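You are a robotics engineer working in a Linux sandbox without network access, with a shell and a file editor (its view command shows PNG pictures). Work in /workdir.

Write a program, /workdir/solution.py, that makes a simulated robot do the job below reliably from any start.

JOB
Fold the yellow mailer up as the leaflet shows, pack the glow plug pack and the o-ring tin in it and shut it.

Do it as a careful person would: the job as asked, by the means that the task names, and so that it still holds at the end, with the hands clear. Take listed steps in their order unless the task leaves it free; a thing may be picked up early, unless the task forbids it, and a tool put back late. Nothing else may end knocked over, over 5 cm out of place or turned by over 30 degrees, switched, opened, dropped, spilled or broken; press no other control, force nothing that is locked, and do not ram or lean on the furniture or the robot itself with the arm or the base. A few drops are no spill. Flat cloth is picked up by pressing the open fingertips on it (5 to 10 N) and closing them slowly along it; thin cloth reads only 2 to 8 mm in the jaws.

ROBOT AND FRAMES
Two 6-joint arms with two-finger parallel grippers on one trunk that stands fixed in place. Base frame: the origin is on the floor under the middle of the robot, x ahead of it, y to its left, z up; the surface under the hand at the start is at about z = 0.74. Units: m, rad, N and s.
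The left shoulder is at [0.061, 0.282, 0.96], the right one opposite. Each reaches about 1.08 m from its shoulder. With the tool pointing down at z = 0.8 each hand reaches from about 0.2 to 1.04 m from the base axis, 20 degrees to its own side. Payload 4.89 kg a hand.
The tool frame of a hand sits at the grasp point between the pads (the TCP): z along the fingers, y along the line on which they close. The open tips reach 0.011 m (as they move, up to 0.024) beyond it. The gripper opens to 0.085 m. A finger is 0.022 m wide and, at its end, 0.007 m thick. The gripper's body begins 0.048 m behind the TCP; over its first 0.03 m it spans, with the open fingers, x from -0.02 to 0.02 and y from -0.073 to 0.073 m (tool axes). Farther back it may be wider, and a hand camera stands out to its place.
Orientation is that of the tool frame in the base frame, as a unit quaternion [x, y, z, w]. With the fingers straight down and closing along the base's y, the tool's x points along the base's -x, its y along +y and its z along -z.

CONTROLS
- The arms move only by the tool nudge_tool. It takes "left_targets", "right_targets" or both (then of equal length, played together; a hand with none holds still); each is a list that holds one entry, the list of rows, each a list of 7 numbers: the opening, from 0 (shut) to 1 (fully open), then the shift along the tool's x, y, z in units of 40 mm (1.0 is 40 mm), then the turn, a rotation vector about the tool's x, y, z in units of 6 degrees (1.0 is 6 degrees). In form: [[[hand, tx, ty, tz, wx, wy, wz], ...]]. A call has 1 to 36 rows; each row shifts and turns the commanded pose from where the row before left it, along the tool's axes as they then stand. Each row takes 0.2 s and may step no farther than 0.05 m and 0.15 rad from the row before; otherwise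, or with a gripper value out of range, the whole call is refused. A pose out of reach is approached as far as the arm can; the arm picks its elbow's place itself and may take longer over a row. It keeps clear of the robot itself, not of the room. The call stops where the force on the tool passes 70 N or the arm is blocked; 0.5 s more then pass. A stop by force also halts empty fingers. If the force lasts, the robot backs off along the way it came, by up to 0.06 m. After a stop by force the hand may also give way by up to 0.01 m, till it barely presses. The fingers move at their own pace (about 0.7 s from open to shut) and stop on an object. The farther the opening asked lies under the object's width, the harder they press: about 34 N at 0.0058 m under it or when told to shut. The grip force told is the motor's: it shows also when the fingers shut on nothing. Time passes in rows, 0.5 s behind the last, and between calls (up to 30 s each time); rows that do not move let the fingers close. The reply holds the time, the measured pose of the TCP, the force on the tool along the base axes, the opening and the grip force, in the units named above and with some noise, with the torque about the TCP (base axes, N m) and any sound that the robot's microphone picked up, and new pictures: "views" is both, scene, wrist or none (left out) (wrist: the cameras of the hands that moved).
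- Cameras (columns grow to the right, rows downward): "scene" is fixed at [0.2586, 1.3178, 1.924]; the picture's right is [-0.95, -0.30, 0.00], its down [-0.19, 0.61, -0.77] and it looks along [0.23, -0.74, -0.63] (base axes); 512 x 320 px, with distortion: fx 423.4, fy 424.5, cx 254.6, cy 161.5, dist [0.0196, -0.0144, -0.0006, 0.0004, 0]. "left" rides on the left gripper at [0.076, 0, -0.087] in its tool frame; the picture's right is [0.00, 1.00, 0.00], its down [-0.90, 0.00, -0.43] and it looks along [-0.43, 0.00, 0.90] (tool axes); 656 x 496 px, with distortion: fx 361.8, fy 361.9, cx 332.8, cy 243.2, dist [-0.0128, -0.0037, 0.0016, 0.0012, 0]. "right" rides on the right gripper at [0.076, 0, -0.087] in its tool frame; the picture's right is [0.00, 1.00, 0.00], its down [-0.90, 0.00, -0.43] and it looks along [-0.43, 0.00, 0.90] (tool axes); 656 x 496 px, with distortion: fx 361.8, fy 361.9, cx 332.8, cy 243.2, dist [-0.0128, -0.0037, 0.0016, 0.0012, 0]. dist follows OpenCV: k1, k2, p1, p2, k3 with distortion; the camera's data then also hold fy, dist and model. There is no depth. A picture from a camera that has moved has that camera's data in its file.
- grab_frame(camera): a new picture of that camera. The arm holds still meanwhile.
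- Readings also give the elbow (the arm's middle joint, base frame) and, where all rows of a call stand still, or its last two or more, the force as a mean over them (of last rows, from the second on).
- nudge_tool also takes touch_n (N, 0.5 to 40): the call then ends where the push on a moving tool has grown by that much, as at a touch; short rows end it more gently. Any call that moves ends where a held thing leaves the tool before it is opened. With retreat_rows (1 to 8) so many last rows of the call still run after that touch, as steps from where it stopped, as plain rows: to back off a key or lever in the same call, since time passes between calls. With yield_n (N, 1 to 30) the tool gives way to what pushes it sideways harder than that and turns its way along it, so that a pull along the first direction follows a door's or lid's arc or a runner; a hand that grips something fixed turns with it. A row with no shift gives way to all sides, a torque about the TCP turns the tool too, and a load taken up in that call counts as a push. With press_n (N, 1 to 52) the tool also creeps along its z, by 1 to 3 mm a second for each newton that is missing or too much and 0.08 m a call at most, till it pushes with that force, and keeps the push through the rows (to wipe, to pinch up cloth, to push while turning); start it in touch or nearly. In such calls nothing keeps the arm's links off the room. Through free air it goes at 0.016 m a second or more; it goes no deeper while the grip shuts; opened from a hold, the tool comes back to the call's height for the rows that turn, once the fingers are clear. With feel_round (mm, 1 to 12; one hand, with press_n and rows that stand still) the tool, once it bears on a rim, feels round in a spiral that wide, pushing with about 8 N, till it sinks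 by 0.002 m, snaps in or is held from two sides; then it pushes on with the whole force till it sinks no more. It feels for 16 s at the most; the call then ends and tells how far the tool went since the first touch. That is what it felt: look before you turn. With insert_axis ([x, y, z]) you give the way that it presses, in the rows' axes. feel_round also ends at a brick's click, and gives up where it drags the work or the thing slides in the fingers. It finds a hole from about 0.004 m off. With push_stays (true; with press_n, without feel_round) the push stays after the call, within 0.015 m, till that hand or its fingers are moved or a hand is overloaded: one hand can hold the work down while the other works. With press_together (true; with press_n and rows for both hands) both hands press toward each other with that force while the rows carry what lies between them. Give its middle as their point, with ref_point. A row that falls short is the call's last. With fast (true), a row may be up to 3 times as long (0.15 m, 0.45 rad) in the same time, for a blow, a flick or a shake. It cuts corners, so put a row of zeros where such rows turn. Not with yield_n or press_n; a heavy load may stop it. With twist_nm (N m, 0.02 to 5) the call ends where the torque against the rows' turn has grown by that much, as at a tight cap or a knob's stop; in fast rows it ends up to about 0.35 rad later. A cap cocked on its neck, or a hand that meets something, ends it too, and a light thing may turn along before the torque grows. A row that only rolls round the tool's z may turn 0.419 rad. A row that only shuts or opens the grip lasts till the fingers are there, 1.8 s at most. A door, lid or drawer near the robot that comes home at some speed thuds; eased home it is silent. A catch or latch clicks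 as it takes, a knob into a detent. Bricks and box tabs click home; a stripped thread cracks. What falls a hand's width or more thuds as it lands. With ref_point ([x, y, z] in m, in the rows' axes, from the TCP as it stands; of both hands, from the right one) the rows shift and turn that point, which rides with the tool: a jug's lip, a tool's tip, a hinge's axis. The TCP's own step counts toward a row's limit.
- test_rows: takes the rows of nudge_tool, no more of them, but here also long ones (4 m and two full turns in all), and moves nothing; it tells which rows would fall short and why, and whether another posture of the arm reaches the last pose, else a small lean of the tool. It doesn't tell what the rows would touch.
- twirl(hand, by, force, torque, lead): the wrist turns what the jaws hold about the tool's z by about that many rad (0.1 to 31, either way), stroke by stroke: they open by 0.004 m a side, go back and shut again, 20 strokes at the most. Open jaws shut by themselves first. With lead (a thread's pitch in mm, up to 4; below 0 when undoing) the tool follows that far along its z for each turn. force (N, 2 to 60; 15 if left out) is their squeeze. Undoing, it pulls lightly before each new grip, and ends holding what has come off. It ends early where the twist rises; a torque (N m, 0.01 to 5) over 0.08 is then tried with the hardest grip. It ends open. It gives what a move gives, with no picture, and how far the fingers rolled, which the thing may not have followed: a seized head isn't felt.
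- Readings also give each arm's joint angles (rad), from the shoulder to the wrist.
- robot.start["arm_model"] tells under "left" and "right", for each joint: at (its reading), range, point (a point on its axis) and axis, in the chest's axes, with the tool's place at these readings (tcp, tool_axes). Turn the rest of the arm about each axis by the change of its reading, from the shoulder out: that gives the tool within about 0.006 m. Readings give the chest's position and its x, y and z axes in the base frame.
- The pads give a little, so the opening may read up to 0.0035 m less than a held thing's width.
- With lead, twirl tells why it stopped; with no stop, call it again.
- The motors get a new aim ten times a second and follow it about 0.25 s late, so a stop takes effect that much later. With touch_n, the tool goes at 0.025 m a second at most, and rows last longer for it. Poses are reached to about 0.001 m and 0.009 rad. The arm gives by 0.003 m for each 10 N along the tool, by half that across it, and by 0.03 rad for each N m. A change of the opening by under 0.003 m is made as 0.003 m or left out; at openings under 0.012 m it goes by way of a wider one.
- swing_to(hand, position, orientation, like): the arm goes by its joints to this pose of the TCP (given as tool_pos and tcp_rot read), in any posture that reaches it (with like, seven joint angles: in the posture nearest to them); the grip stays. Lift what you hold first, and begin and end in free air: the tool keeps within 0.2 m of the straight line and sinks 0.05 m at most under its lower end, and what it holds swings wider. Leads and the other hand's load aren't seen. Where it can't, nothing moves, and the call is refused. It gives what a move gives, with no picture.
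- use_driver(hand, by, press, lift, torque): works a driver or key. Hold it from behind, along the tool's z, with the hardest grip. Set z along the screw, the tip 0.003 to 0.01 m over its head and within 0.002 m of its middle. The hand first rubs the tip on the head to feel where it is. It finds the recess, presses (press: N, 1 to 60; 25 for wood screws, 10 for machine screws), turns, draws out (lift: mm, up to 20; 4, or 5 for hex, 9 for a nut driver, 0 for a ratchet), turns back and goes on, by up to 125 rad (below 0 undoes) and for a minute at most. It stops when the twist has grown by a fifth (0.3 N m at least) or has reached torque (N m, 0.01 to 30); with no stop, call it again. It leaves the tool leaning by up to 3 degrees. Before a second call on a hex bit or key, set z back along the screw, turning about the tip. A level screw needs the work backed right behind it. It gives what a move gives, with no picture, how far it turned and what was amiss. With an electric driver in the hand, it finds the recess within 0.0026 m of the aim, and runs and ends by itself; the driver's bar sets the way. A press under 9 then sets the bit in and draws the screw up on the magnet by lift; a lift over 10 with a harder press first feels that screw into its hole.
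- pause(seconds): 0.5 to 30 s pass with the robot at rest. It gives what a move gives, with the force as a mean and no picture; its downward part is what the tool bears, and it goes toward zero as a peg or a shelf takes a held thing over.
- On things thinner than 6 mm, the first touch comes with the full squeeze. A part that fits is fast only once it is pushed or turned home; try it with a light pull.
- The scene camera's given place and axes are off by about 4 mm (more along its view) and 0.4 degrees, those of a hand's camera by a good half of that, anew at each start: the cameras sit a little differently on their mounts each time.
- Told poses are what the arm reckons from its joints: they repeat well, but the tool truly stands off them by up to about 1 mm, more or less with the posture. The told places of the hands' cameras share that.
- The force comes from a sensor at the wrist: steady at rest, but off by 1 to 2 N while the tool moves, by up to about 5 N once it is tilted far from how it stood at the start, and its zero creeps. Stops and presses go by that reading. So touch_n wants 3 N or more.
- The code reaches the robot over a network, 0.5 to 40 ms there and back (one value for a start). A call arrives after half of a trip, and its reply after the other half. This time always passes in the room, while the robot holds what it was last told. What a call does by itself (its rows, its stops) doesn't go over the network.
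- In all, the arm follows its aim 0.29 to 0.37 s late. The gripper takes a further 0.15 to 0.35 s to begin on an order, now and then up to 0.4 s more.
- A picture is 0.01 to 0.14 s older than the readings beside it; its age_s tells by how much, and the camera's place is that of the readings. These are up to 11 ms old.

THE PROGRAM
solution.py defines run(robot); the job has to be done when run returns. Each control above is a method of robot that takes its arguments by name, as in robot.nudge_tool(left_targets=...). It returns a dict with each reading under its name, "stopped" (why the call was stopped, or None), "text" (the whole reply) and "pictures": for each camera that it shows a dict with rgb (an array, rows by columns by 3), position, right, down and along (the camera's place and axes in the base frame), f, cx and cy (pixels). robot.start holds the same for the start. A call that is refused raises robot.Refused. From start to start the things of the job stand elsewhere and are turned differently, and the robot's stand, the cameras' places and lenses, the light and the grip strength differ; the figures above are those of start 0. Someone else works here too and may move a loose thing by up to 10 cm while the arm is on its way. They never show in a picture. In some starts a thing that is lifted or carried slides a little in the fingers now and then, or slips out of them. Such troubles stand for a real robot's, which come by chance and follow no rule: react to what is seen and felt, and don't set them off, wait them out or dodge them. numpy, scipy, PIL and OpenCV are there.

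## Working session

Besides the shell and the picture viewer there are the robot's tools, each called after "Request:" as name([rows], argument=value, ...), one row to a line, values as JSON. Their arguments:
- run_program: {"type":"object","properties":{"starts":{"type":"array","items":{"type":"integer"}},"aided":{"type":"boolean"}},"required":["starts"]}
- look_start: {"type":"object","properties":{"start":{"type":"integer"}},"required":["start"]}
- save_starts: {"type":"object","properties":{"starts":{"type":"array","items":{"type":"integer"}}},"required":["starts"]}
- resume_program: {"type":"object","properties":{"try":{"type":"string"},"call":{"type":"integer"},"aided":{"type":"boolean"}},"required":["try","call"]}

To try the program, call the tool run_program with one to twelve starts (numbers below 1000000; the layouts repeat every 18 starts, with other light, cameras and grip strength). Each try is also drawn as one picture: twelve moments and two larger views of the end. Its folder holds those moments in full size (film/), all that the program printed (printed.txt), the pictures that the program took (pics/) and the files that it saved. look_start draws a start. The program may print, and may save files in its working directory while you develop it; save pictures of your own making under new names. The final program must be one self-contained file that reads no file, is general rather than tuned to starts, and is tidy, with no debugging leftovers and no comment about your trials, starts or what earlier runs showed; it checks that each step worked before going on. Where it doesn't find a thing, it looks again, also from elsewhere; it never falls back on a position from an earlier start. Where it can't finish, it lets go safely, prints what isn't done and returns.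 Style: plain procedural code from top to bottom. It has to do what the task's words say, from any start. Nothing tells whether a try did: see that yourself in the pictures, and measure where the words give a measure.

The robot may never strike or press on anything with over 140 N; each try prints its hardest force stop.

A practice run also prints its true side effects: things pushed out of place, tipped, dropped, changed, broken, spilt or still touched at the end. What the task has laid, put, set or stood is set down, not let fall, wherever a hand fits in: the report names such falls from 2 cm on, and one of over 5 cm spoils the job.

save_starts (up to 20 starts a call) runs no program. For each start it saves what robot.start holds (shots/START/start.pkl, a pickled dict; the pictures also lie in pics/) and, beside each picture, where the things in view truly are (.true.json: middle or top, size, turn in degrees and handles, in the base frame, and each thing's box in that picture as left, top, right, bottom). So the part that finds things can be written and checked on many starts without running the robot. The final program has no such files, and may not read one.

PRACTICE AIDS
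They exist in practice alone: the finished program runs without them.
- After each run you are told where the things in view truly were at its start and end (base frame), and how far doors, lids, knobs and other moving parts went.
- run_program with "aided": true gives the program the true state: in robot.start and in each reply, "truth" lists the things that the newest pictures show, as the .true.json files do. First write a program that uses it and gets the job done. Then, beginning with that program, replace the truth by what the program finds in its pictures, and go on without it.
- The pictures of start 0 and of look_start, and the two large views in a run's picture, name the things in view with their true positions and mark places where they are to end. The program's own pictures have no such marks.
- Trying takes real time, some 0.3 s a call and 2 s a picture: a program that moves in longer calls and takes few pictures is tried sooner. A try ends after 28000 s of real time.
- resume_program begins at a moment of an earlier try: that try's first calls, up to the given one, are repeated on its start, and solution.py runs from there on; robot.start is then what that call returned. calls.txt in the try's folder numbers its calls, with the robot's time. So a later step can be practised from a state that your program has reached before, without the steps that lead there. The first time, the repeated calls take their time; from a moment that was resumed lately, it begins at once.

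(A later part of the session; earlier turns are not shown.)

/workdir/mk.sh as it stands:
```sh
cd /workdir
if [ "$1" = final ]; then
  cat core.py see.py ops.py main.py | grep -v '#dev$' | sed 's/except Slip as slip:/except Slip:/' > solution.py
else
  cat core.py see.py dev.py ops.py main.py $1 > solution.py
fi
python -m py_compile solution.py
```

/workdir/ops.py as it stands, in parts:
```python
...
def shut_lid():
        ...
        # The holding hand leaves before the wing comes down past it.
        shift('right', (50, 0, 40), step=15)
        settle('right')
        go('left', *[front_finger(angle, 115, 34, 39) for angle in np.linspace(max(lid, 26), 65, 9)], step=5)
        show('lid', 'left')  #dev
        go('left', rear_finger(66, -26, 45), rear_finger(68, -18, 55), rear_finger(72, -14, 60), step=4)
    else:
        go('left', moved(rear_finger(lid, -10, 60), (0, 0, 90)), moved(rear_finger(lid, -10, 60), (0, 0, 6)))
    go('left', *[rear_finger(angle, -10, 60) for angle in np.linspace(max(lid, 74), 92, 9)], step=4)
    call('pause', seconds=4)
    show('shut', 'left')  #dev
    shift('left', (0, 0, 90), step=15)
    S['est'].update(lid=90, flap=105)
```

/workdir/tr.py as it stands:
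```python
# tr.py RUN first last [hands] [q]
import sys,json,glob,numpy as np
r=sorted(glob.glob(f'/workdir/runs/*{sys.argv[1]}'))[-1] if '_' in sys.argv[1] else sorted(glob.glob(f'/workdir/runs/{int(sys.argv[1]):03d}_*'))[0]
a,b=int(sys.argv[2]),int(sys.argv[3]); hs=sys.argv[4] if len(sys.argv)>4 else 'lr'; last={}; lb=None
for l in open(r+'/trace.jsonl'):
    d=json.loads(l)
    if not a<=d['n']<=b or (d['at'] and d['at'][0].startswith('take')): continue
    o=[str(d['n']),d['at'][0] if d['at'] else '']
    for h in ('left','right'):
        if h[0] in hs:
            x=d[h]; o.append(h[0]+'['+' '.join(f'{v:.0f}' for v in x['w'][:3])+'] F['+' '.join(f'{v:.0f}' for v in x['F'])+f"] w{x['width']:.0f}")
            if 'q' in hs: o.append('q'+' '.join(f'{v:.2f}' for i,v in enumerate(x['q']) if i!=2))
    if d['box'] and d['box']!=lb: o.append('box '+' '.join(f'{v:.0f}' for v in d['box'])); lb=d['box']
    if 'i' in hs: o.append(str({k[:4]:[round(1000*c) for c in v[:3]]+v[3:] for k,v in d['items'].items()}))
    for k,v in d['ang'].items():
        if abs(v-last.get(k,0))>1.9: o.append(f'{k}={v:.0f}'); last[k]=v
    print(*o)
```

Request:
run_program(starts=[23,28,25], aided=true)

```text
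start 23: the program ran to its end; ended at 659 s after 323 calls; force stops 0; side effects: none; picture: runs/044_start23/film.png
truly, at the start (base frame, m): yellow mailer middle [0.752, -0.023, 0.741], turned -56.0 degrees; glow plug pack middle [0.845, 0.436, 0.748], turned 34.0 degrees; yellow mailer inside top [0.756, -0.021, 0.743], turned -56.0 degrees; o-ring tin middle [0.734, -0.261, 0.748], turned 47.0 degrees; yellow mailer right front ear middle [0.745, -0.153, 0.741], turned to -0.0 degrees (shut 90.0, open 0.0); yellow mailer front wall middle [0.686, -0.069, 0.741], turned to 0.0 degrees (shut 90.0, open 0.0); yellow mailer left front ear middle [0.629, 0.016, 0.741], turned to -0.0 degrees (shut 90.0, open 0.0); yellow mailer right outer wall middle [0.816, -0.116, 0.741], turned to -0.0 degrees (shut 90.0, open 0.0); yellow mailer right wall top middle [0.835, -0.143, 0.741], turned to -0.0 degrees (shut 90.0, open 0.0); yellow mailer right inner wall middle [0.853, -0.17, 0.741], turned to -0.0 degrees (shut 90.0, open 0.0); yellow mailer left outer wall middle [0.688, 0.07, 0.741], turned to -0.0 degrees (shut 90.0, open 0.0); yellow mailer left wall top middle [0.67, 0.097, 0.741], turned to -0.0 degrees (shut 90.0, open 0.0)
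truly, at the end (base frame, m): glow plug pack middle [0.656, -0.001, 0.751], turned 92.0 degrees; yellow mailer left wall top middle [0.659, 0.081, 0.8], turned to 92.1 degrees (shut 90.0, open 0.0); yellow mailer right wall top middle [0.664, -0.08, 0.8], turned to 93.3 degrees (shut 90.0, open 0.0); yellow mailer left lid wing middle [0.659, 0.073, 0.78], turned to 88.9 degrees (shut 90.0, open 0.0); yellow mailer right lid wing middle [0.664, -0.072, 0.78], turned to 88.9 degrees (shut 90.0, open 0.0); yellow mailer left outer wall middle [0.659, 0.084, 0.771], turned to 89.5 degrees (shut 90.0, open 0.0); yellow mailer right outer wall middle [0.664, -0.083, 0.771], turned to 89.5 degrees (shut 90.0, open 0.0); yellow mailer left inner wall middle [0.659, 0.077, 0.772], turned to 87.2 degrees (shut 90.0, open 0.0); yellow mailer right inner wall middle [0.664, -0.076, 0.771], turned to 86.0 degrees (shut 90.0, open 0.0); yellow mailer lid middle [0.662, 0.0, 0.801], turned to 88.2 degrees (shut 90.0, open 0.0); yellow mailer tuck flap middle [0.613, -0.001, 0.776], turned to 91.4 degrees (shut 90.0, open 0.0); yellow mailer front wall middle [0.61, -0.001, 0.771], turned to 89.3 degrees (shut 90.0, open 0.0); yellow mailer back wall middle [0.712, 0.002, 0.771], turned to 91.1 degrees (shut 90.0, open 0.0)
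truly, parts that move: yellow mailer right front ear turns from 90 (shut) to 0 (open) degrees: -0 at the start, -6.9 to 145.7 on the way, 89.4 at the end; yellow mailer front wall turns from 90 (shut) to 0 (open) degrees: 0 at the start, -2.6 to 138.1 on the way, 89.3 at the end; yellow mailer left front ear turns from 90 (shut) to 0 (open) degrees: -0 at the start, -6.9 to 145.6 on the way, 89.4 at the end; yellow mailer right outer wall turns from 90 (shut) to 0 (open) degrees: -0 at the start, -0 to 90.4 on the way, 89.5 at the end; yellow mailer right wall top turns from 90 (shut) to 0 (open) degrees: -0 at the start, -0 to 99.2 on the way, 93.3 at the end; yellow mailer right inner wall turns from 90 (shut) to 0 (open) degrees: -0 at the start, -0 to 108.3 on the way, 86 at the end; yellow mailer left outer wall turns from 90 (shut) to 0 (open) degrees: -0 at the start, -0 to 90.3 on the way, 89.5 at the end; yellow mailer left wall top turns from 90 (shut) to 0 (open) degrees: -0 at the start, -0 to 94.8 on the way, 92.1 at the end
The mailer is folded, packed and shut.

start 28: the program ran to its end; ended at 659 s after 331 calls; force stops 0; side effects: none; picture: runs/044_start28/film.png
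truly, at the start (base frame, m): yellow mailer middle [0.808, -0.043, 0.741], turned -175.0 degrees; glow plug pack middle [0.744, 0.255, 0.748], turned -31.0 degrees; yellow mailer inside top [0.809, -0.047, 0.743], turned -175.0 degrees; o-ring tin middle [0.823, -0.404, 0.748], turned -94.0 degrees; yellow mailer right front ear middle [0.699, 0.027, 0.741], turned to -0.0 degrees (shut 90.0, open 0.0); yellow mailer right lid wing middle [0.73, -0.211, 0.741], turned to 0.0 degrees (shut 90.0, open 0.0); yellow mailer right inner wall middle [0.631, -0.059, 0.741], turned to -0.0 degrees (shut 90.0, open 0.0); yellow mailer right wall top middle [0.663, -0.056, 0.741], turned to -0.0 degrees (shut 90.0, open 0.0); yellow mailer right outer wall middle [0.696, -0.053, 0.741], turned to -0.0 degrees (shut 90.0, open 0.0); yellow mailer right back ear middle [0.714, -0.132, 0.741], turned to 0.0 degrees (shut 90.0, open 0.0); yellow mailer tuck flap middle [0.83, -0.278, 0.741], turned to -0.0 degrees (shut 90.0, open 0.0); yellow mailer front wall middle [0.801, 0.037, 0.741], turned to 0.0 degrees (shut 90.0, open 0.0); yellow mailer lid middle [0.823, -0.203, 0.741], turned to -0.0 degrees (shut 90.0, open 0.0); yellow mailer back wall middle [0.816, -0.124, 0.741], turned to -0.0 degrees (shut 90.0, open 0.0); yellow mailer left lid wing middle [0.916, -0.194, 0.741], turned to 0.0 degrees (shut 90.0, open 0.0); yellow mailer left front ear middle [0.903, 0.046, 0.741], turned to -0.0 degrees (shut 90.0, open 0.0)
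truly, at the end (base frame, m): yellow mailer left wall top middle [0.67, 0.084, 0.8], turned to 93.0 degrees (shut 90.0, open 0.0); yellow mailer right wall top middle [0.679, -0.076, 0.8], turned to 93.5 degrees (shut 90.0, open 0.0); yellow mailer left lid wing middle [0.671, 0.077, 0.779], turned to 88.9 degrees (shut 90.0, open 0.0); yellow mailer right lid wing middle [0.679, -0.068, 0.779], turned to 88.9 degrees (shut 90.0, open 0.0); yellow mailer left outer wall middle [0.669, 0.088, 0.771], turned to 89.5 degrees (shut 90.0, open 0.0); yellow mailer right outer wall middle [0.679, -0.079, 0.771], turned to 89.5 degrees (shut 90.0, open 0.0); yellow mailer left inner wall middle [0.67, 0.08, 0.771], turned to 86.3 degrees (shut 90.0, open 0.0); yellow mailer right inner wall middle [0.679, -0.072, 0.771], turned to 85.7 degrees (shut 90.0, open 0.0); yellow mailer lid middle [0.675, 0.004, 0.8], turned to 89.3 degrees (shut 90.0, open 0.0); yellow mailer tuck flap middle [0.626, 0.001, 0.774], turned to 90.3 degrees (shut 90.0, open 0.0); yellow mailer front wall middle [0.623, 0.001, 0.771], turned to 89.4 degrees (shut 90.0, open 0.0); yellow mailer back wall middle [0.725, 0.007, 0.771], turned to 91.0 degrees (shut 90.0, open 0.0)
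truly, parts that move: yellow mailer right front ear turns from 90 (shut) to 0 (open) degrees: -0 at the start, -12.3 to 147.2 on the way, 89.4 at the end; yellow mailer right lid wing turns from 90 (shut) to 0 (open) degrees: 0 at the start, 0 to 149.1 on the way, 88.9 at the end; yellow mailer right inner wall turns from 90 (shut) to 0 (open) degrees: -0 at the start, -0 to 102 on the way, 85.7 at the end; yellow mailer right wall top turns from 90 (shut) to 0 (open) degrees: -0 at the start, -0 to 99.2 on the way, 93.5 at the end; yellow mailer right outer wall turns from 90 (shut) to 0 (open) degrees: -0 at the start, -0 to 90.4 on the way, 89.5 at the end; yellow mailer right back ear turns from 90 (shut) to 0 (open) degrees: 0 at the start, -2.1 to 140.5 on the way, 89.5 at the end; yellow mailer tuck flap turns from 90 (shut) to 0 (open) degrees: -0 at the start, -0 to 116.5 on the way, 90.3 at the end; yellow mailer front wall turns from 90 (shut) to 0 (open) degrees: 0 at the start, -2.6 to 140.7 on the way, 89.4 at the end
The mailer is folded, packed and shut.

start 25: the program ran to its end; ended at 669 s after 320 calls; force stops 0; side effects: none; picture: runs/044_start25/film.png
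truly, at the start (base frame, m): yellow mailer middle [0.611, 0.102, 0.741], turned -101.0 degrees; glow plug pack middle [0.716, 0.431, 0.748], turned -72.0 degrees; yellow mailer inside top [0.615, 0.101, 0.743], turned -101.0 degrees; o-ring tin middle [0.728, -0.199, 0.748], turned 113.0 degrees; yellow mailer left inner wall middle [0.646, 0.276, 0.741], turned to -0.0 degrees (shut 90.0, open 0.0); yellow mailer left front ear middle [0.553, 0.218, 0.741], turned to -0.0 degrees (shut 90.0, open 0.0); yellow mailer left wall top middle [0.64, 0.245, 0.741], turned to -0.0 degrees (shut 90.0, open 0.0); yellow mailer left outer wall middle [0.633, 0.213, 0.741], turned to -0.0 degrees (shut 90.0, open 0.0); yellow mailer right inner wall middle [0.576, -0.073, 0.741], turned to -0.0 degrees (shut 90.0, open 0.0); yellow mailer right wall top middle [0.583, -0.041, 0.741], turned to -0.0 degrees (shut 90.0, open 0.0); yellow mailer left back ear middle [0.709, 0.187, 0.741], turned to 0.0 degrees (shut 90.0, open 0.0); yellow mailer right outer wall middle [0.589, -0.009, 0.741], turned to -0.0 degrees (shut 90.0, open 0.0); yellow mailer front wall middle [0.532, 0.118, 0.741], turned to 0.0 degrees (shut 90.0, open 0.0); yellow mailer right front ear middle [0.513, 0.017, 0.741], turned to -0.0 degrees (shut 90.0, open 0.0); yellow mailer right back ear middle [0.669, -0.014, 0.741], turned to 0.0 degrees (shut 90.0, open 0.0); yellow mailer right lid wing middle [0.75, -0.021, 0.741], turned to 0.0 degrees (shut 90.0, open 0.0)
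truly, at the end (base frame, m): yellow mailer right wall top middle [0.564, -0.074, 0.8], turned to 93.5 degrees (shut 90.0, open 0.0); yellow mailer left wall top middle [0.566, 0.086, 0.8], turned to 92.9 degrees (shut 90.0, open 0.0); yellow mailer right outer wall middle [0.564, -0.077, 0.771], turned to 89.5 degrees (shut 90.0, open 0.0); yellow mailer right lid wing middle [0.565, -0.066, 0.777], turned to 88.9 degrees (shut 90.0, open 0.0); yellow mailer left outer wall middle [0.567, 0.09, 0.771], turned to 89.5 degrees (shut 90.0, open 0.0); yellow mailer left lid wing middle [0.567, 0.079, 0.777], turned to 88.9 degrees (shut 90.0, open 0.0); yellow mailer right inner wall middle [0.564, -0.07, 0.771], turned to 85.8 degrees (shut 90.0, open 0.0); yellow mailer left inner wall middle [0.566, 0.083, 0.771], turned to 86.4 degrees (shut 90.0, open 0.0); yellow mailer lid middle [0.566, 0.006, 0.799], turned to 90.9 degrees (shut 90.0, open 0.0); yellow mailer tuck flap middle [0.516, 0.007, 0.771], turned to 88.7 degrees (shut 90.0, open 0.0); yellow mailer front wall middle [0.513, 0.007, 0.771], turned to 89.4 degrees (shut 90.0, open 0.0); yellow mailer back wall middle [0.616, 0.005, 0.771], turned to 91.0 degrees (shut 90.0, open 0.0)
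truly, parts that move: yellow mailer left inner wall turns from 90 (shut) to 0 (open) degrees: -0 at the start, -0 to 109.1 on the way, 86.4 at the end; yellow mailer left front ear turns from 90 (shut) to 0 (open) degrees: -0 at the start, -9.9 to 147.1 on the way, 89.4 at the end; yellow mailer left wall top turns from 90 (shut) to 0 (open) degrees: -0 at the start, -0 to 94.4 on the way, 92.9 at the end; yellow mailer left outer wall turns from 90 (shut) to 0 (open) degrees: -0 at the start, -0 to 90.3 on the way, 89.5 at the end; yellow mailer right inner wall turns from 90 (shut) to 0 (open) degrees: -0 at the start, -0 to 108.8 on the way, 85.8 at the end; yellow mailer right wall top turns from 90 (shut) to 0 (open) degrees: -0 at the start, -0 to 99.2 on the way, 93.5 at the end; yellow mailer left back ear turns from 90 (shut) to 0 (open) degrees: 0 at the start, -1.3 to 136.6 on the way, 89.5 at the end; yellow mailer right outer wall turns from 90 (shut) to 0 (open) degrees: -0 at the start, -0 to 90.4 on the way, 89.5 at the end
The mailer is folded, packed and shut.
```

```bash
cd /workdir && for s in 23 28 25; do echo == $s; grep -v -E "swung|crease" runs/044_start$s/log.txt | cut -c1-130; done
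```

```text
== 23
[15] calibrated 0.96 753 -24 -56 [ 0.8 -0.6  0.4 -1.1]
[15] edge 551.2 -90.0
[21] table 753 -24 -56 [ 1.1 -1.2  0.5 -1.1]
[29] o-ring tin [ 736.2 -261.2    0. ] grip 53.1 17.2
[40] table 753 -24 -56 [ 1.2 -1.3  0.5 -1.1]
[46] astray left 9
[46] astray right 10
[49] dragged 652 -9 -83 [ 0.9 -1.2  0.3 -1.1]
[55] astray left 10
[55] astray right 8
[58] dragged 615 -1 -89 [ 1.2 -1.  -0.5 -1.1]
[67] calibrated 0.94 615 -0 -89 [ 1.  -0.2 -0.7 -1.3]
[87] astray left 20
[91] look 0.90 614 1 -88 back=78/78 [ 1.   0.1  0.1 -1.3]
[106] astray left 25
[110] look 0.91 618 1 -86 front=81/82 [ 1.7  0.1  0.  -1.3]
[130] look 0.91 619 2 -86 rbe=86/80 rfe=81/85 [ 1.  -0.9 -0.2 -1.3]
[150] look 0.87 621 -0 -87 lbe=84/80 lfe=82/85 [ 1.2 -0.   0.2 -1.3]
[165] pinch l:[-80  23  26] F[4.  1.2 1.6] w9.6 r:[81 29 18] F[ 0.5 -0.4 10. ] w2.9 lt=71 li=109 rfe=85
[166] heard click
[175] pressed l:[-80  21  10] F[ 1.1 -0.1 37. ] w9.9 lt=95 li=86 rfe=85
[184] look 0.84 625 0 -89 lwa=92/90 [ 1.6  0.2  0.  -1.3]
[199] pinch r:[80 22 27] F[-1.  -0.5  1. ] w9.3 l:[-80   4  22] F[2.4 1.3 5.2] w9.6 lt=93 rt=72 ri=108
[200] heard click
[209] pressed r:[80 23 11] F[ 2.9 -2.9 39.1] w9.6 lt=93 rt=95 ri=86
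[219] look 0.72 659 -0 -89 rwa=90/90 [ 1.9 -0.3  0.1 -1.3]
[227] glow plug pack [845.2 436.   33.7] grip 41.5 7.5
[231] down l:[-1 -8 16] F[-0.1 -0.6 -1.4] w41.5 rt=93 ri=86
[236] look 0.79 658 -0 -89 [ 2.2 -0.  -0.  -1.3]
[239] glow plug pack inside [  1. -12. 179.]
[247] o-ring tin [ 731.9 -346.9   45. ] grip 52.8 17.1
[251] down r:[ 0 -9 27] F[0.2 0.1 0.5] w52.8 rt=93 ri=86
[256] look 0.79 658 -0 -89 [ 2.3 -0.2  0.2 -1.3]
[259] o-ring tin inside [ -1.6  -9.6 178.8]
[274] look 0.76 660 0 -88 lwi=90/87 [ 1.6  0.1  0.5 -1.3]
[289] look 0.70 660 -1 -88 rwi=90/88 [ 1.  -0.8 -0.1 -1.3]
[298] bent l:[  1  41 161] F[-0.9 -1.1 -1.2] w3.2 r:[ 72 -32  66] F[ 1.7  2.6 18.4] w0.0 flap=86 rt=93 ri=86
[303] astray right 15
[306] look 0.69 664 -0 -88 flap=52/49 [ 1.5 -0.5  0.6 -1.3]
[313] squeezed l:[  1  39 142] F[ 3.2 -4.2  2.9] w39.1 r:[ 72 -34  65] F[ 1.4 -1.  16.9] w0.0 flap=111 rt=93 ri=86
[314] lid l:[  0   5 124] F[ 0.2 -1.2  3.5] w39.7 r:[ 72 -34  65] F[ 1.7 -0.8 17.2] w0.0 lid=20 flap=113 rt=93 ri=86
[315] astray right 14
[316] lid l:[  0 -23  81] F[-0.9 -0.6  2.3] w40.0 lid=60 flap=114 rt=93 ri=86
[319] shut l:[  1 -43  56] F[ 0.2 -0.8  2.9] w60.9 rt=93 ri=86
[323] look 0.76 663 1 -88 lid=90/88 flap=114/91 [ 1.4  0.6 -0.1 -1.3]
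== 28
[15] calibrated 0.97 809 -43 -175 [ 1.1 -0.3  0.4 -1.3]
[15] edge 598.8 -90.0
[21] table 810 -43 -175 [ 2.  -0.1  0.3 -1.3]
[29] glow plug pack [744.4 254.9 149. ] grip 42.1 5.7
[40] table 810 -43 -175 [ 2.  -0.3  0.3 -1.3]
[41] astray left 21
[46] astray left 9
[46] astray right 8
[49] dragged 703 11 -125 [ 1.2 -0.2 -0.3 -1.3]
[55] astray left 8
[55] astray right 8
[58] dragged 689 2 -96 [ 1.2  0.4  0.  -1.3]
[64] astray left 9
[64] astray right 8
[67] dragged 662 -0 -91 [ 0.8 -0.1 -0.4 -1.3]
[76] calibrated 0.95 661 -0 -91 [ 0.4 -0.3 -0.3 -1.2]
[96] astray left 22
[100] look 0.88 660 2 -89 back=78/78 [ 1.2  0.1 -0.2 -1.2]
[116] astray left 24
[120] look 0.90 664 2 -87 front=82/83 [ 1.9 -0.1 -0.1 -1.2]
[140] look 0.88 666 4 -87 rbe=84/82 rfe=82/86 [ 1.8 -0.1  0.4 -1.2]
[160] look 0.87 667 3 -86 lbe=82/80 lfe=86/85 [ 1.6 -0.2 -0.  -1.2]
[175] pinch l:[-82  22  27] F[-2.9 -0.8  0.5] w9.7 r:[79 31 18] F[1.6 0.2 8.3] w2.7 lt=72 li=108 rfe=86
[176] heard click
[185] pressed l:[-82  21  11] F[-4.2 -1.  36.1] w10.0 lt=94 li=86 rfe=86
[194] look 0.82 669 5 -87 lwa=90/90 [ 1.6 -0.2 -0.4 -1.2]
[208] pinch r:[81 23 27] F[-0.4 -2.9  0.7] w9.7 l:[-79   4  22] F[1.1 1.8 3. ] w9.7 lt=94 li=86 rt=78 ri=102
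[209] heard click
[218] pressed r:[81 21 12] F[-4.4  0.8 39.9] w9.7 lt=94 li=86 rt=95 ri=86
[228] look 0.79 669 5 -87 rwa=90/90 [ 2.9 -0.5 -0.  -1.2]
[236] glow plug pack [745.8 379.9 149.4] grip 41.6 5.5
[240] down l:[ 0 -9 16] F[-0.  -0.1 -0.1] w41.6 li=86 rt=94 ri=86
[245] look 0.79 668 4 -87 [ 2.3 -0.7 -0.  -1.2]
[248] glow plug pack inside [ -0.8  -6.8 180.4]
[256] o-ring tin [ 826.2 -405.     0. ] grip 53.2 18.1
[260] down r:[ 0 -3 26] F[0.2 0.4 0.5] w53.2 li=86 rt=94 ri=86
[265] look 0.78 668 4 -87 [ 2.3 -1.   0.1 -1.2]
[268] o-ring tin inside [ -0.7  -6.4 221.9]
[283] look 0.73 671 4 -87 lwi=86/86 [ 2.3 -0.5  0.1 -1.2]
[298] look 0.78 673 3 -87 rwi=90/87 [ 1.9 -1.6  0.1 -1.2]
[307] bent l:[  1  40 161] F[-2.9 -1.2 -5.9] w2.7 r:[ 73 -32  66] F[ 2.7  2.5 16.8] w0.0 flap=85 lwi=86 rt=94 ri=86
[312] astray right 14
[315] look 0.75 677 4 -87 flap=51/48 [ 3.  -0.1 -0.1 -1.2]
[321] squeezed l:[  1  38 141] F[ 0.9 -2.5  0. ] w40.0 r:[ 71 -33  68] F[ 2.5 -1.6 16.9] w0.0 flap=114 lwi=86 rt=94 ri=86
[322] lid l:[  1   5 124] F[-0.3  0.6  3.8] w40.0 r:[ 71 -33  68] F[ 0.5  0.5 18.9] w0.0 lid=20 flap=115 lwi=86 rt=94 ri=86
[323] astray right 13
[324] lid l:[  1 -24  80] F[-0.4 -0.5  0.4] w40.5 lid=60 flap=116 li=86 rt=94 ri=86
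[327] shut l:[  2 -43  56] F[ 0.4 -1.1  2.9] w59.9 li=86 rt=94 ri=86
[331] look 0.78 676 4 -87 lid=92/89 flap=110/90 [ 2.4 -0.2  0.3 -1.2]
== 25
[15] calibrated 0.98 612 102 -101 [ 0.8  0.  -0.4 -0.8]
[15] edge 451.2 -90.0
[21] table 612 102 -101 [ 0.6 -0.2 -0.3 -0.8]
[29] o-ring tin [ 729.4 -198.1  135. ] grip 53.2 18.5
[40] table 612 102 -101 [ 0.7 -0.4 -0.3 -0.8]
[46] astray left 9
[46] astray right 9
[49] dragged 524 14 -92 [ 0.5 -0.3 -0.5 -0.8]
[55] astray left 8
[55] astray right 8
[58] dragged 512 2 -90 [ 0.2 -0.3 -0.2 -0.8]
[67] calibrated 0.94 512 2 -90 [ 0.4  0.1 -0.3 -1.1]
[87] astray left 16
[91] look 0.90 511 4 -89 back=76/78 [ 0.2  0.6 -0.2 -1.1]
[107] astray left 21
[111] look 0.91 516 4 -87 front=81/83 [ 1.6  0.5  0.  -1.1]
[131] look 0.91 517 4 -87 rbe=86/82 rfe=84/85 [ 0.6  0.2 -0.4 -1.1]
[151] look 0.83 518 3 -88 lbe=82/78 lfe=86/86 [ 0.3  0.8 -0.6 -1.1]
[166] pinch l:[-81  23  28] F[-0.7 -2.   5.6] w10.0 r:[80 31 20] F[ 5.6  0.2 11.1] w2.7 lt=71 li=109 rfe=85
[167] heard click
[175] pressed l:[-81  22  11] F[-4.  -4.8 37.7] w10.0 lt=94 li=86 rfe=85
[184] look 0.81 523 6 -90 lwa=92/90 [ 1.9  0.8 -0.9 -1.1]
[198] pinch r:[80 23 27] F[-1.8 -0.8  4.8] w9.2 l:[-80   3  22] F[-0.4  1.8  7.1] w9.5 lt=94 li=86 rt=71 ri=109
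[199] heard click
[207] pressed r:[80 23 12] F[ 2.8 -4.  39.4] w9.5 lt=94 li=86 rt=95 ri=86
[217] look 0.72 560 5 -90 rwa=90/90 [ 2.  -0.8 -0.2 -1.1]
[225] glow plug pack [715.8 431.3 107.5] grip 41.5 11.3
[229] down l:[ 0 -8 18] F[-0.3  0.5  0.4] w41.5 li=86 rt=93 ri=86
[234] look 0.75 559 5 -90 [ 2.5  0.3  0.1 -1.1]
[237] glow plug pack inside [  1.5  -7.  179.9]
[245] o-ring tin [ 725.  -347.5    0. ] grip 53.2 18.6
[249] down r:[ 2 -3 28] F[0.2 0.8 1.8] w53.2 li=86 rt=93 ri=86
[254] look 0.70 559 5 -90 [ 2.2  0.5  0.1 -1.1]
[257] o-ring tin inside [ -0.8  -3.  179.9]
[272] look 0.72 562 6 -90 lwi=90/86 [ 2.1  0.1 -0.2 -1.1]
[287] look 0.69 564 7 -91 rwi=87/88 [ 2.5  0.8 -0.6 -1.1]
[296] bent l:[  0  39 162] F[ 0.3 -0.7  1.7] w2.7 r:[ 71 -33  68] F[ 1.2  2.8 16.7] w0.0 lid=2 flap=84 lwi=86 rt=94 ri=86
[301] astray right 12
[304] look 0.74 567 7 -91 flap=52/48 [ 2.   1.2 -0.3 -1.1]
[310] squeezed l:[  0  39 141] F[ 2.3 -0.4  2.5] w39.5 r:[ 72 -34  67] F[ 1.2 -0.9 18.1] w0.0 flap=115 lwi=86 rt=94 ri=86
[311] lid l:[ -1   5 123] F[0.5 1.7 2.8] w40.0 r:[ 72 -34  67] F[ 1.2 -1.3 18.1] w0.0 lid=21 flap=116 lwi=86 rt=94 ri=86
[312] astray right 12
[313] lid l:[ -1 -24  80] F[0.3 0.7 2.9] w40.0 lid=61 flap=116 li=86 rt=94
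[316] shut l:[ -1 -43  55] F[-0.1  0.5  2.9] w60.7 li=86 rt=94 ri=86
[320] look 0.78 567 8 -92 lid=90/91 flap=108/89 [ 2.4  1.9 -0.7 -1.1]
```

View /workdir/runs/044_start23/film.png

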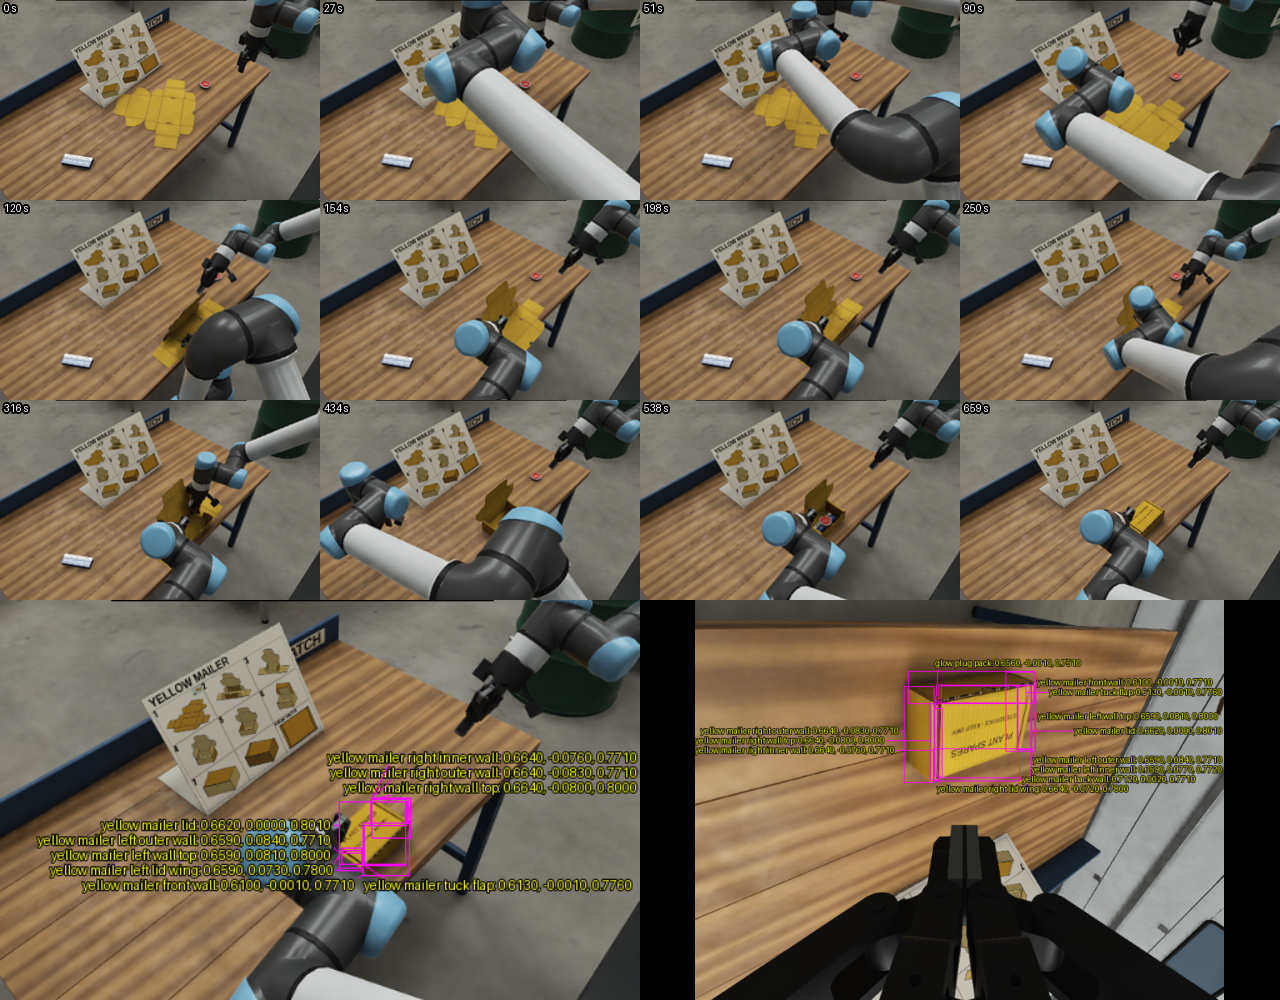

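```bash
cd /workdir && python - <<'E'
import json
for s in (23,28,25):
  L=[json.loads(l) for l in open(f'runs/044_start{s}/trace.jsonl')]
  for d in L[-8:]:
    print(s,d['n'],d['at'][:1],[round(v,1) for v in d['left']['w'][:3]],[round(v,1) for v in d['left']['F']],d['ang'].get('lid'),d['ang'].get('back'),d['ang'].get('flap'))
E
grep -h -E "^\[[0-9]+\] look .* lid=" runs/03*/log.txt runs/03*/printed.txt | cut -c1-100; python tr.py 044_start23 84 108 | cut -c1-200
```

```text
23 314 ['shut_lid:1255'] [-0.3, 5.3, 123.7] [0.2, -1.2, 3.5] 20.3 91.3 112.7
23 315 ['shift:210'] [-0.1, 5.6, 123.5] [-0.2, -1.2, 3.8] 20.2 91.3 113.5
23 316 ['shut_lid:1260'] [0.4, -23.4, 80.6] [-0.9, -0.6, 2.3] 60.1 None 114.5
23 317 ['shut_lid:1262'] [-0.0, -37.7, 72.4] [-0.5, 1.7, 3.4] 66.3 None 104.7
23 318 ['shut_lid:1265'] [0.6, -43.2, 56.1] [0.1, -0.8, 3.3] 87.9 None 91.6
23 319 ['shut_lid:1266'] [0.8, -43.2, 55.9] [0.2, -0.8, 2.9] 88.1 None 91.4
23 320 ['shift:210'] [0.4, -42.6, 145.3] [0.3, -0.6, -0.3] 88.2 None 91.4
23 321 ['both:206'] [-194.0, -69.1, 252.9] [1.3, -1.5, -1.7] None None None
28 322 ['shut_lid:1255'] [0.6, 4.9, 123.8] [-0.3, 0.6, 3.8] 20.0 91.3 114.9
28 323 ['shift:210'] [0.8, 4.9, 123.5] [-0.4, 0.0, 3.7] 20.1 91.3 115.4
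28 324 ['shut_lid:1260'] [1.1, -23.8, 80.3] [-0.4, -0.5, 0.4] 60.2 None 116.5
28 325 ['shut_lid:1262'] [1.6, -38.0, 72.2] [0.6, 0.7, 1.1] 67.4 None 104.5
28 326 ['shut_lid:1265'] [1.6, -42.8, 56.1] [0.0, -1.5, 2.9] 89.1 None 90.5
28 327 ['shut_lid:1266'] [1.6, -42.8, 55.9] [0.4, -1.1, 2.9] 89.3 None 90.3
28 328 ['shift:210'] [0.8, -42.9, 145.0] [0.5, -0.3, -0.7] 89.3 None 90.3
28 329 ['both:206'] [-192.6, -70.1, 252.9] [0.1, -1.1, -2.5] None None None
25 311 ['shut_lid:1255'] [-0.9, 4.7, 123.2] [0.5, 1.7, 2.8] 20.7 91.3 115.9
25 312 ['shift:210'] [-0.8, 4.7, 123.2] [0.6, 0.8, 3.4] 20.7 91.3 115.9
25 313 ['shut_lid:1260'] [-0.7, -23.9, 79.6] [0.3, 0.7, 2.9] 61.3 91.3 116.5
25 314 ['shut_lid:1262'] [-0.5, -37.9, 71.9] [1.0, 1.3, 3.6] 68.2 None 104.3
25 315 ['shut_lid:1265'] [-0.5, -42.8, 54.8] [-0.8, 0.2, 3.1] 90.7 None 88.9
25 316 ['shut_lid:1266'] [-0.5, -42.8, 54.6] [-0.1, 0.5, 2.9] 90.9 None 88.7
25 317 ['shift:210'] [-0.5, -42.8, 144.3] [0.2, 0.2, -0.3] 90.9 None 88.7
25 318 ['both:206'] [-193.6, -70.2, 253.9] [0.4, 1.3, 0.7] None None None
[339] look 0.74 560 4 -83 lid=92/90 [ 0.8  0.1  0.3 -2.2]
[337] look 0.74 610 -2 -89 lid=88/90 [ 0.8  0.1 -0.1 -0.6]
[336] look 0.85 563 13 -98 lid=90/89 flap=111/90 [ 1.4  2.  -0.  -1.8]
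[370] look 0.77 565 10 -96 lid=90/90 flap=111/90 [ 1.9 -1.4  0.4 -1. ]
[347] look 0.76 649 -2 -88 lid=14/21 flap=75/62 [ 1.5 -0.  -0.1 -1.3]
[363] look 0.71 651 -1 -88 lid=86/90 flap=105/89 [ 2.8  1.5 -0.3 -1.3]
[370] look 0.76 651 -2 -88 lid=88/90 flap=112/89 [ 2.6  1.2 -0.2 -1.3]
[314] look 0.73 615 7 -91 lid=90/91 flap=118/89 [ 1.3 -0.3  0.3 -0.8]
[368] look 0.81 561 1 -87 lid=92/90 flap=111/90 [-0.1 -0.3 -0.   0.9]
84 set_crease:971 l[-36 -15 11] F[-0 -1 28] w0 r[5 20 37] F[-0 4 5] w0 box 614 1 -88 0 back=136 lid=-4 lbe=-2 rbe=-2
85 raise_back_wall:1002 l[-36 -15 11] F[-0 -1 29] w0 r[19 75 34] F[-2 3 -0] w0 back=80 lid=1
86 raise_back_wall:1003 l[-36 -15 11] F[0 -0 28] w0 r[221 99 120] F[-1 0 0] w0 back=78
87 shift:210 l[-36 -15 27] F[0 -0 -2] w0 r[221 100 119] F[-1 0 0] w0 box 613 1 -88 0
88 raise_back_wall:1005 l[-80 -80 110] F[1 -1 -2] w0 r[221 100 119] F[-1 0 0] w0
89 both:206 l[-190 -69 250] F[2 -2 -2] w0 r[190 -70 250] F[2 0 1] w0
92 raise_front_wall:1015 l[-190 -66 250] F[1 -2 -2] w0 r[25 -130 -25] F[2 -1 1] w0
93 press_on:222 l[-28 24 82] F[1 -2 -1] w0 r[25 -130 -25] F[2 -0 1] w0
94 press_on:223 l[-28 25 12] F[1 -2 -1] w0 r[25 -130 -25] F[2 -1 1] w0
95 stand:216 l[-28 25 5] F[1 -10 34] w0 r[25 -131 -25] F[2 -0 1] w0 box 614 1 -88 0
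96 raise_front_wall:1017 l[-28 28 5] F[0 -1 33] w0 r[19 -31 43] F[-0 -3 3] w0 box 618 1 -86 0 front=124
97 set_crease:968 l[-28 28 5] F[0 -1 33] w0 r[19 -30 42] F[-0 -2 4] w0
98 set_crease:968 l[-28 28 5] F[0 -1 33] w0 r[19 -28 41] F[0 -2 3] w0 front=129
99 set_crease:968 l[-28 28 5] F[0 -1 34] w0 r[19 -26 39] F[0 -1 4] w0 front=132
100 set_crease:968 l[-28 28 5] F[0 -1 33] w0 r[19 -25 38] F[0 -1 4] w0 front=134
101 set_crease:968 l[-28 28 5] F[0 -1 33] w0 r[19 -24 37] F[0 -2 6] w0 front=136 lfe=-2 rfe=-2
102 set_crease:968 l[-28 28 5] F[0 -1 33] w0 r[19 -23 35] F[0 -3 6] w0 front=138 lfe=-6 rfe=-6
103 set_crease:971 l[-28 28 5] F[0 -1 34] w0 r[19 -22 35] F[0 -3 6] w0
104 raise_front_wall:1019 l[-28 28 5] F[0 -1 34] w0 r[22 -89 39] F[2 0 1] w0 front=82 lfe=-1 rfe=-1
105 raise_front_wall:1020 l[-28 28 5] F[-1 0 36] w0 r[200 -100 110] F[1 1 -0] w0
106 shift:210 l[-28 24 18] F[1 -2 -2] w0 r[200 -100 110] F[1 1 0] w0 box 616 1 -86 0
107 raise_front_wall:1022 l[-60 -9 110] F[1 -2 -2] w0 r[199 -100 109] F[1 1 0] w0
108 both:206 l[-190 -68 250] F[1 -2 -2] w0 r[191 -70 249] F[2 1 1] w0
```

```bash
cd /workdir && sed -i 's/np.linspace(max(lid, 74), 92, 9)/np.linspace(max(lid, 74), 93, 9)/' ops.py && sh mk.sh && cat > sm.py <<'E'
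# sm.py RUN : short summary of each try in a batch
import sys,glob,re,json
for r in sorted(glob.glob(f'/workdir/runs/{int(sys.argv[1]):03d}_*')):
    print('==',r.split('/')[-1])
    try: L=open(r+'/log.txt').read().splitlines()
    except FileNotFoundError: continue
    for l in L:
        t=l.split(' ',1)[1]
        m=re.match(r'look (\S+) .*\[(.*)\]',t)
        if m:
            e=[abs(float(v)) for v in m[2].split()]
            bad=[p for p in re.findall(r'(\w+)=(-?\d+)/(-?\d+)',t) if abs(int(p[1])-int(p[2]))>9 and p[0]!='flap']
            if float(m[1])<0.66 or e[0]>3.2 or e[1]>2.2 or e[2]>1.5 or bad or 'lid=' in t: print(l[:140])
        elif t.startswith('astray'):
            if int(t.split()[-1])>26: print(l)
        elif t.startswith('pressed'):
            print(l[:120])
        elif not t.startswith(('swung','crease','calibrated 0.9','edge','table','dragged','pinch','heard click','down','bent','squeezed','lid','shut')) and ' grip ' not in t:
            print(l[:160])
E
```

```text
(no output)
```

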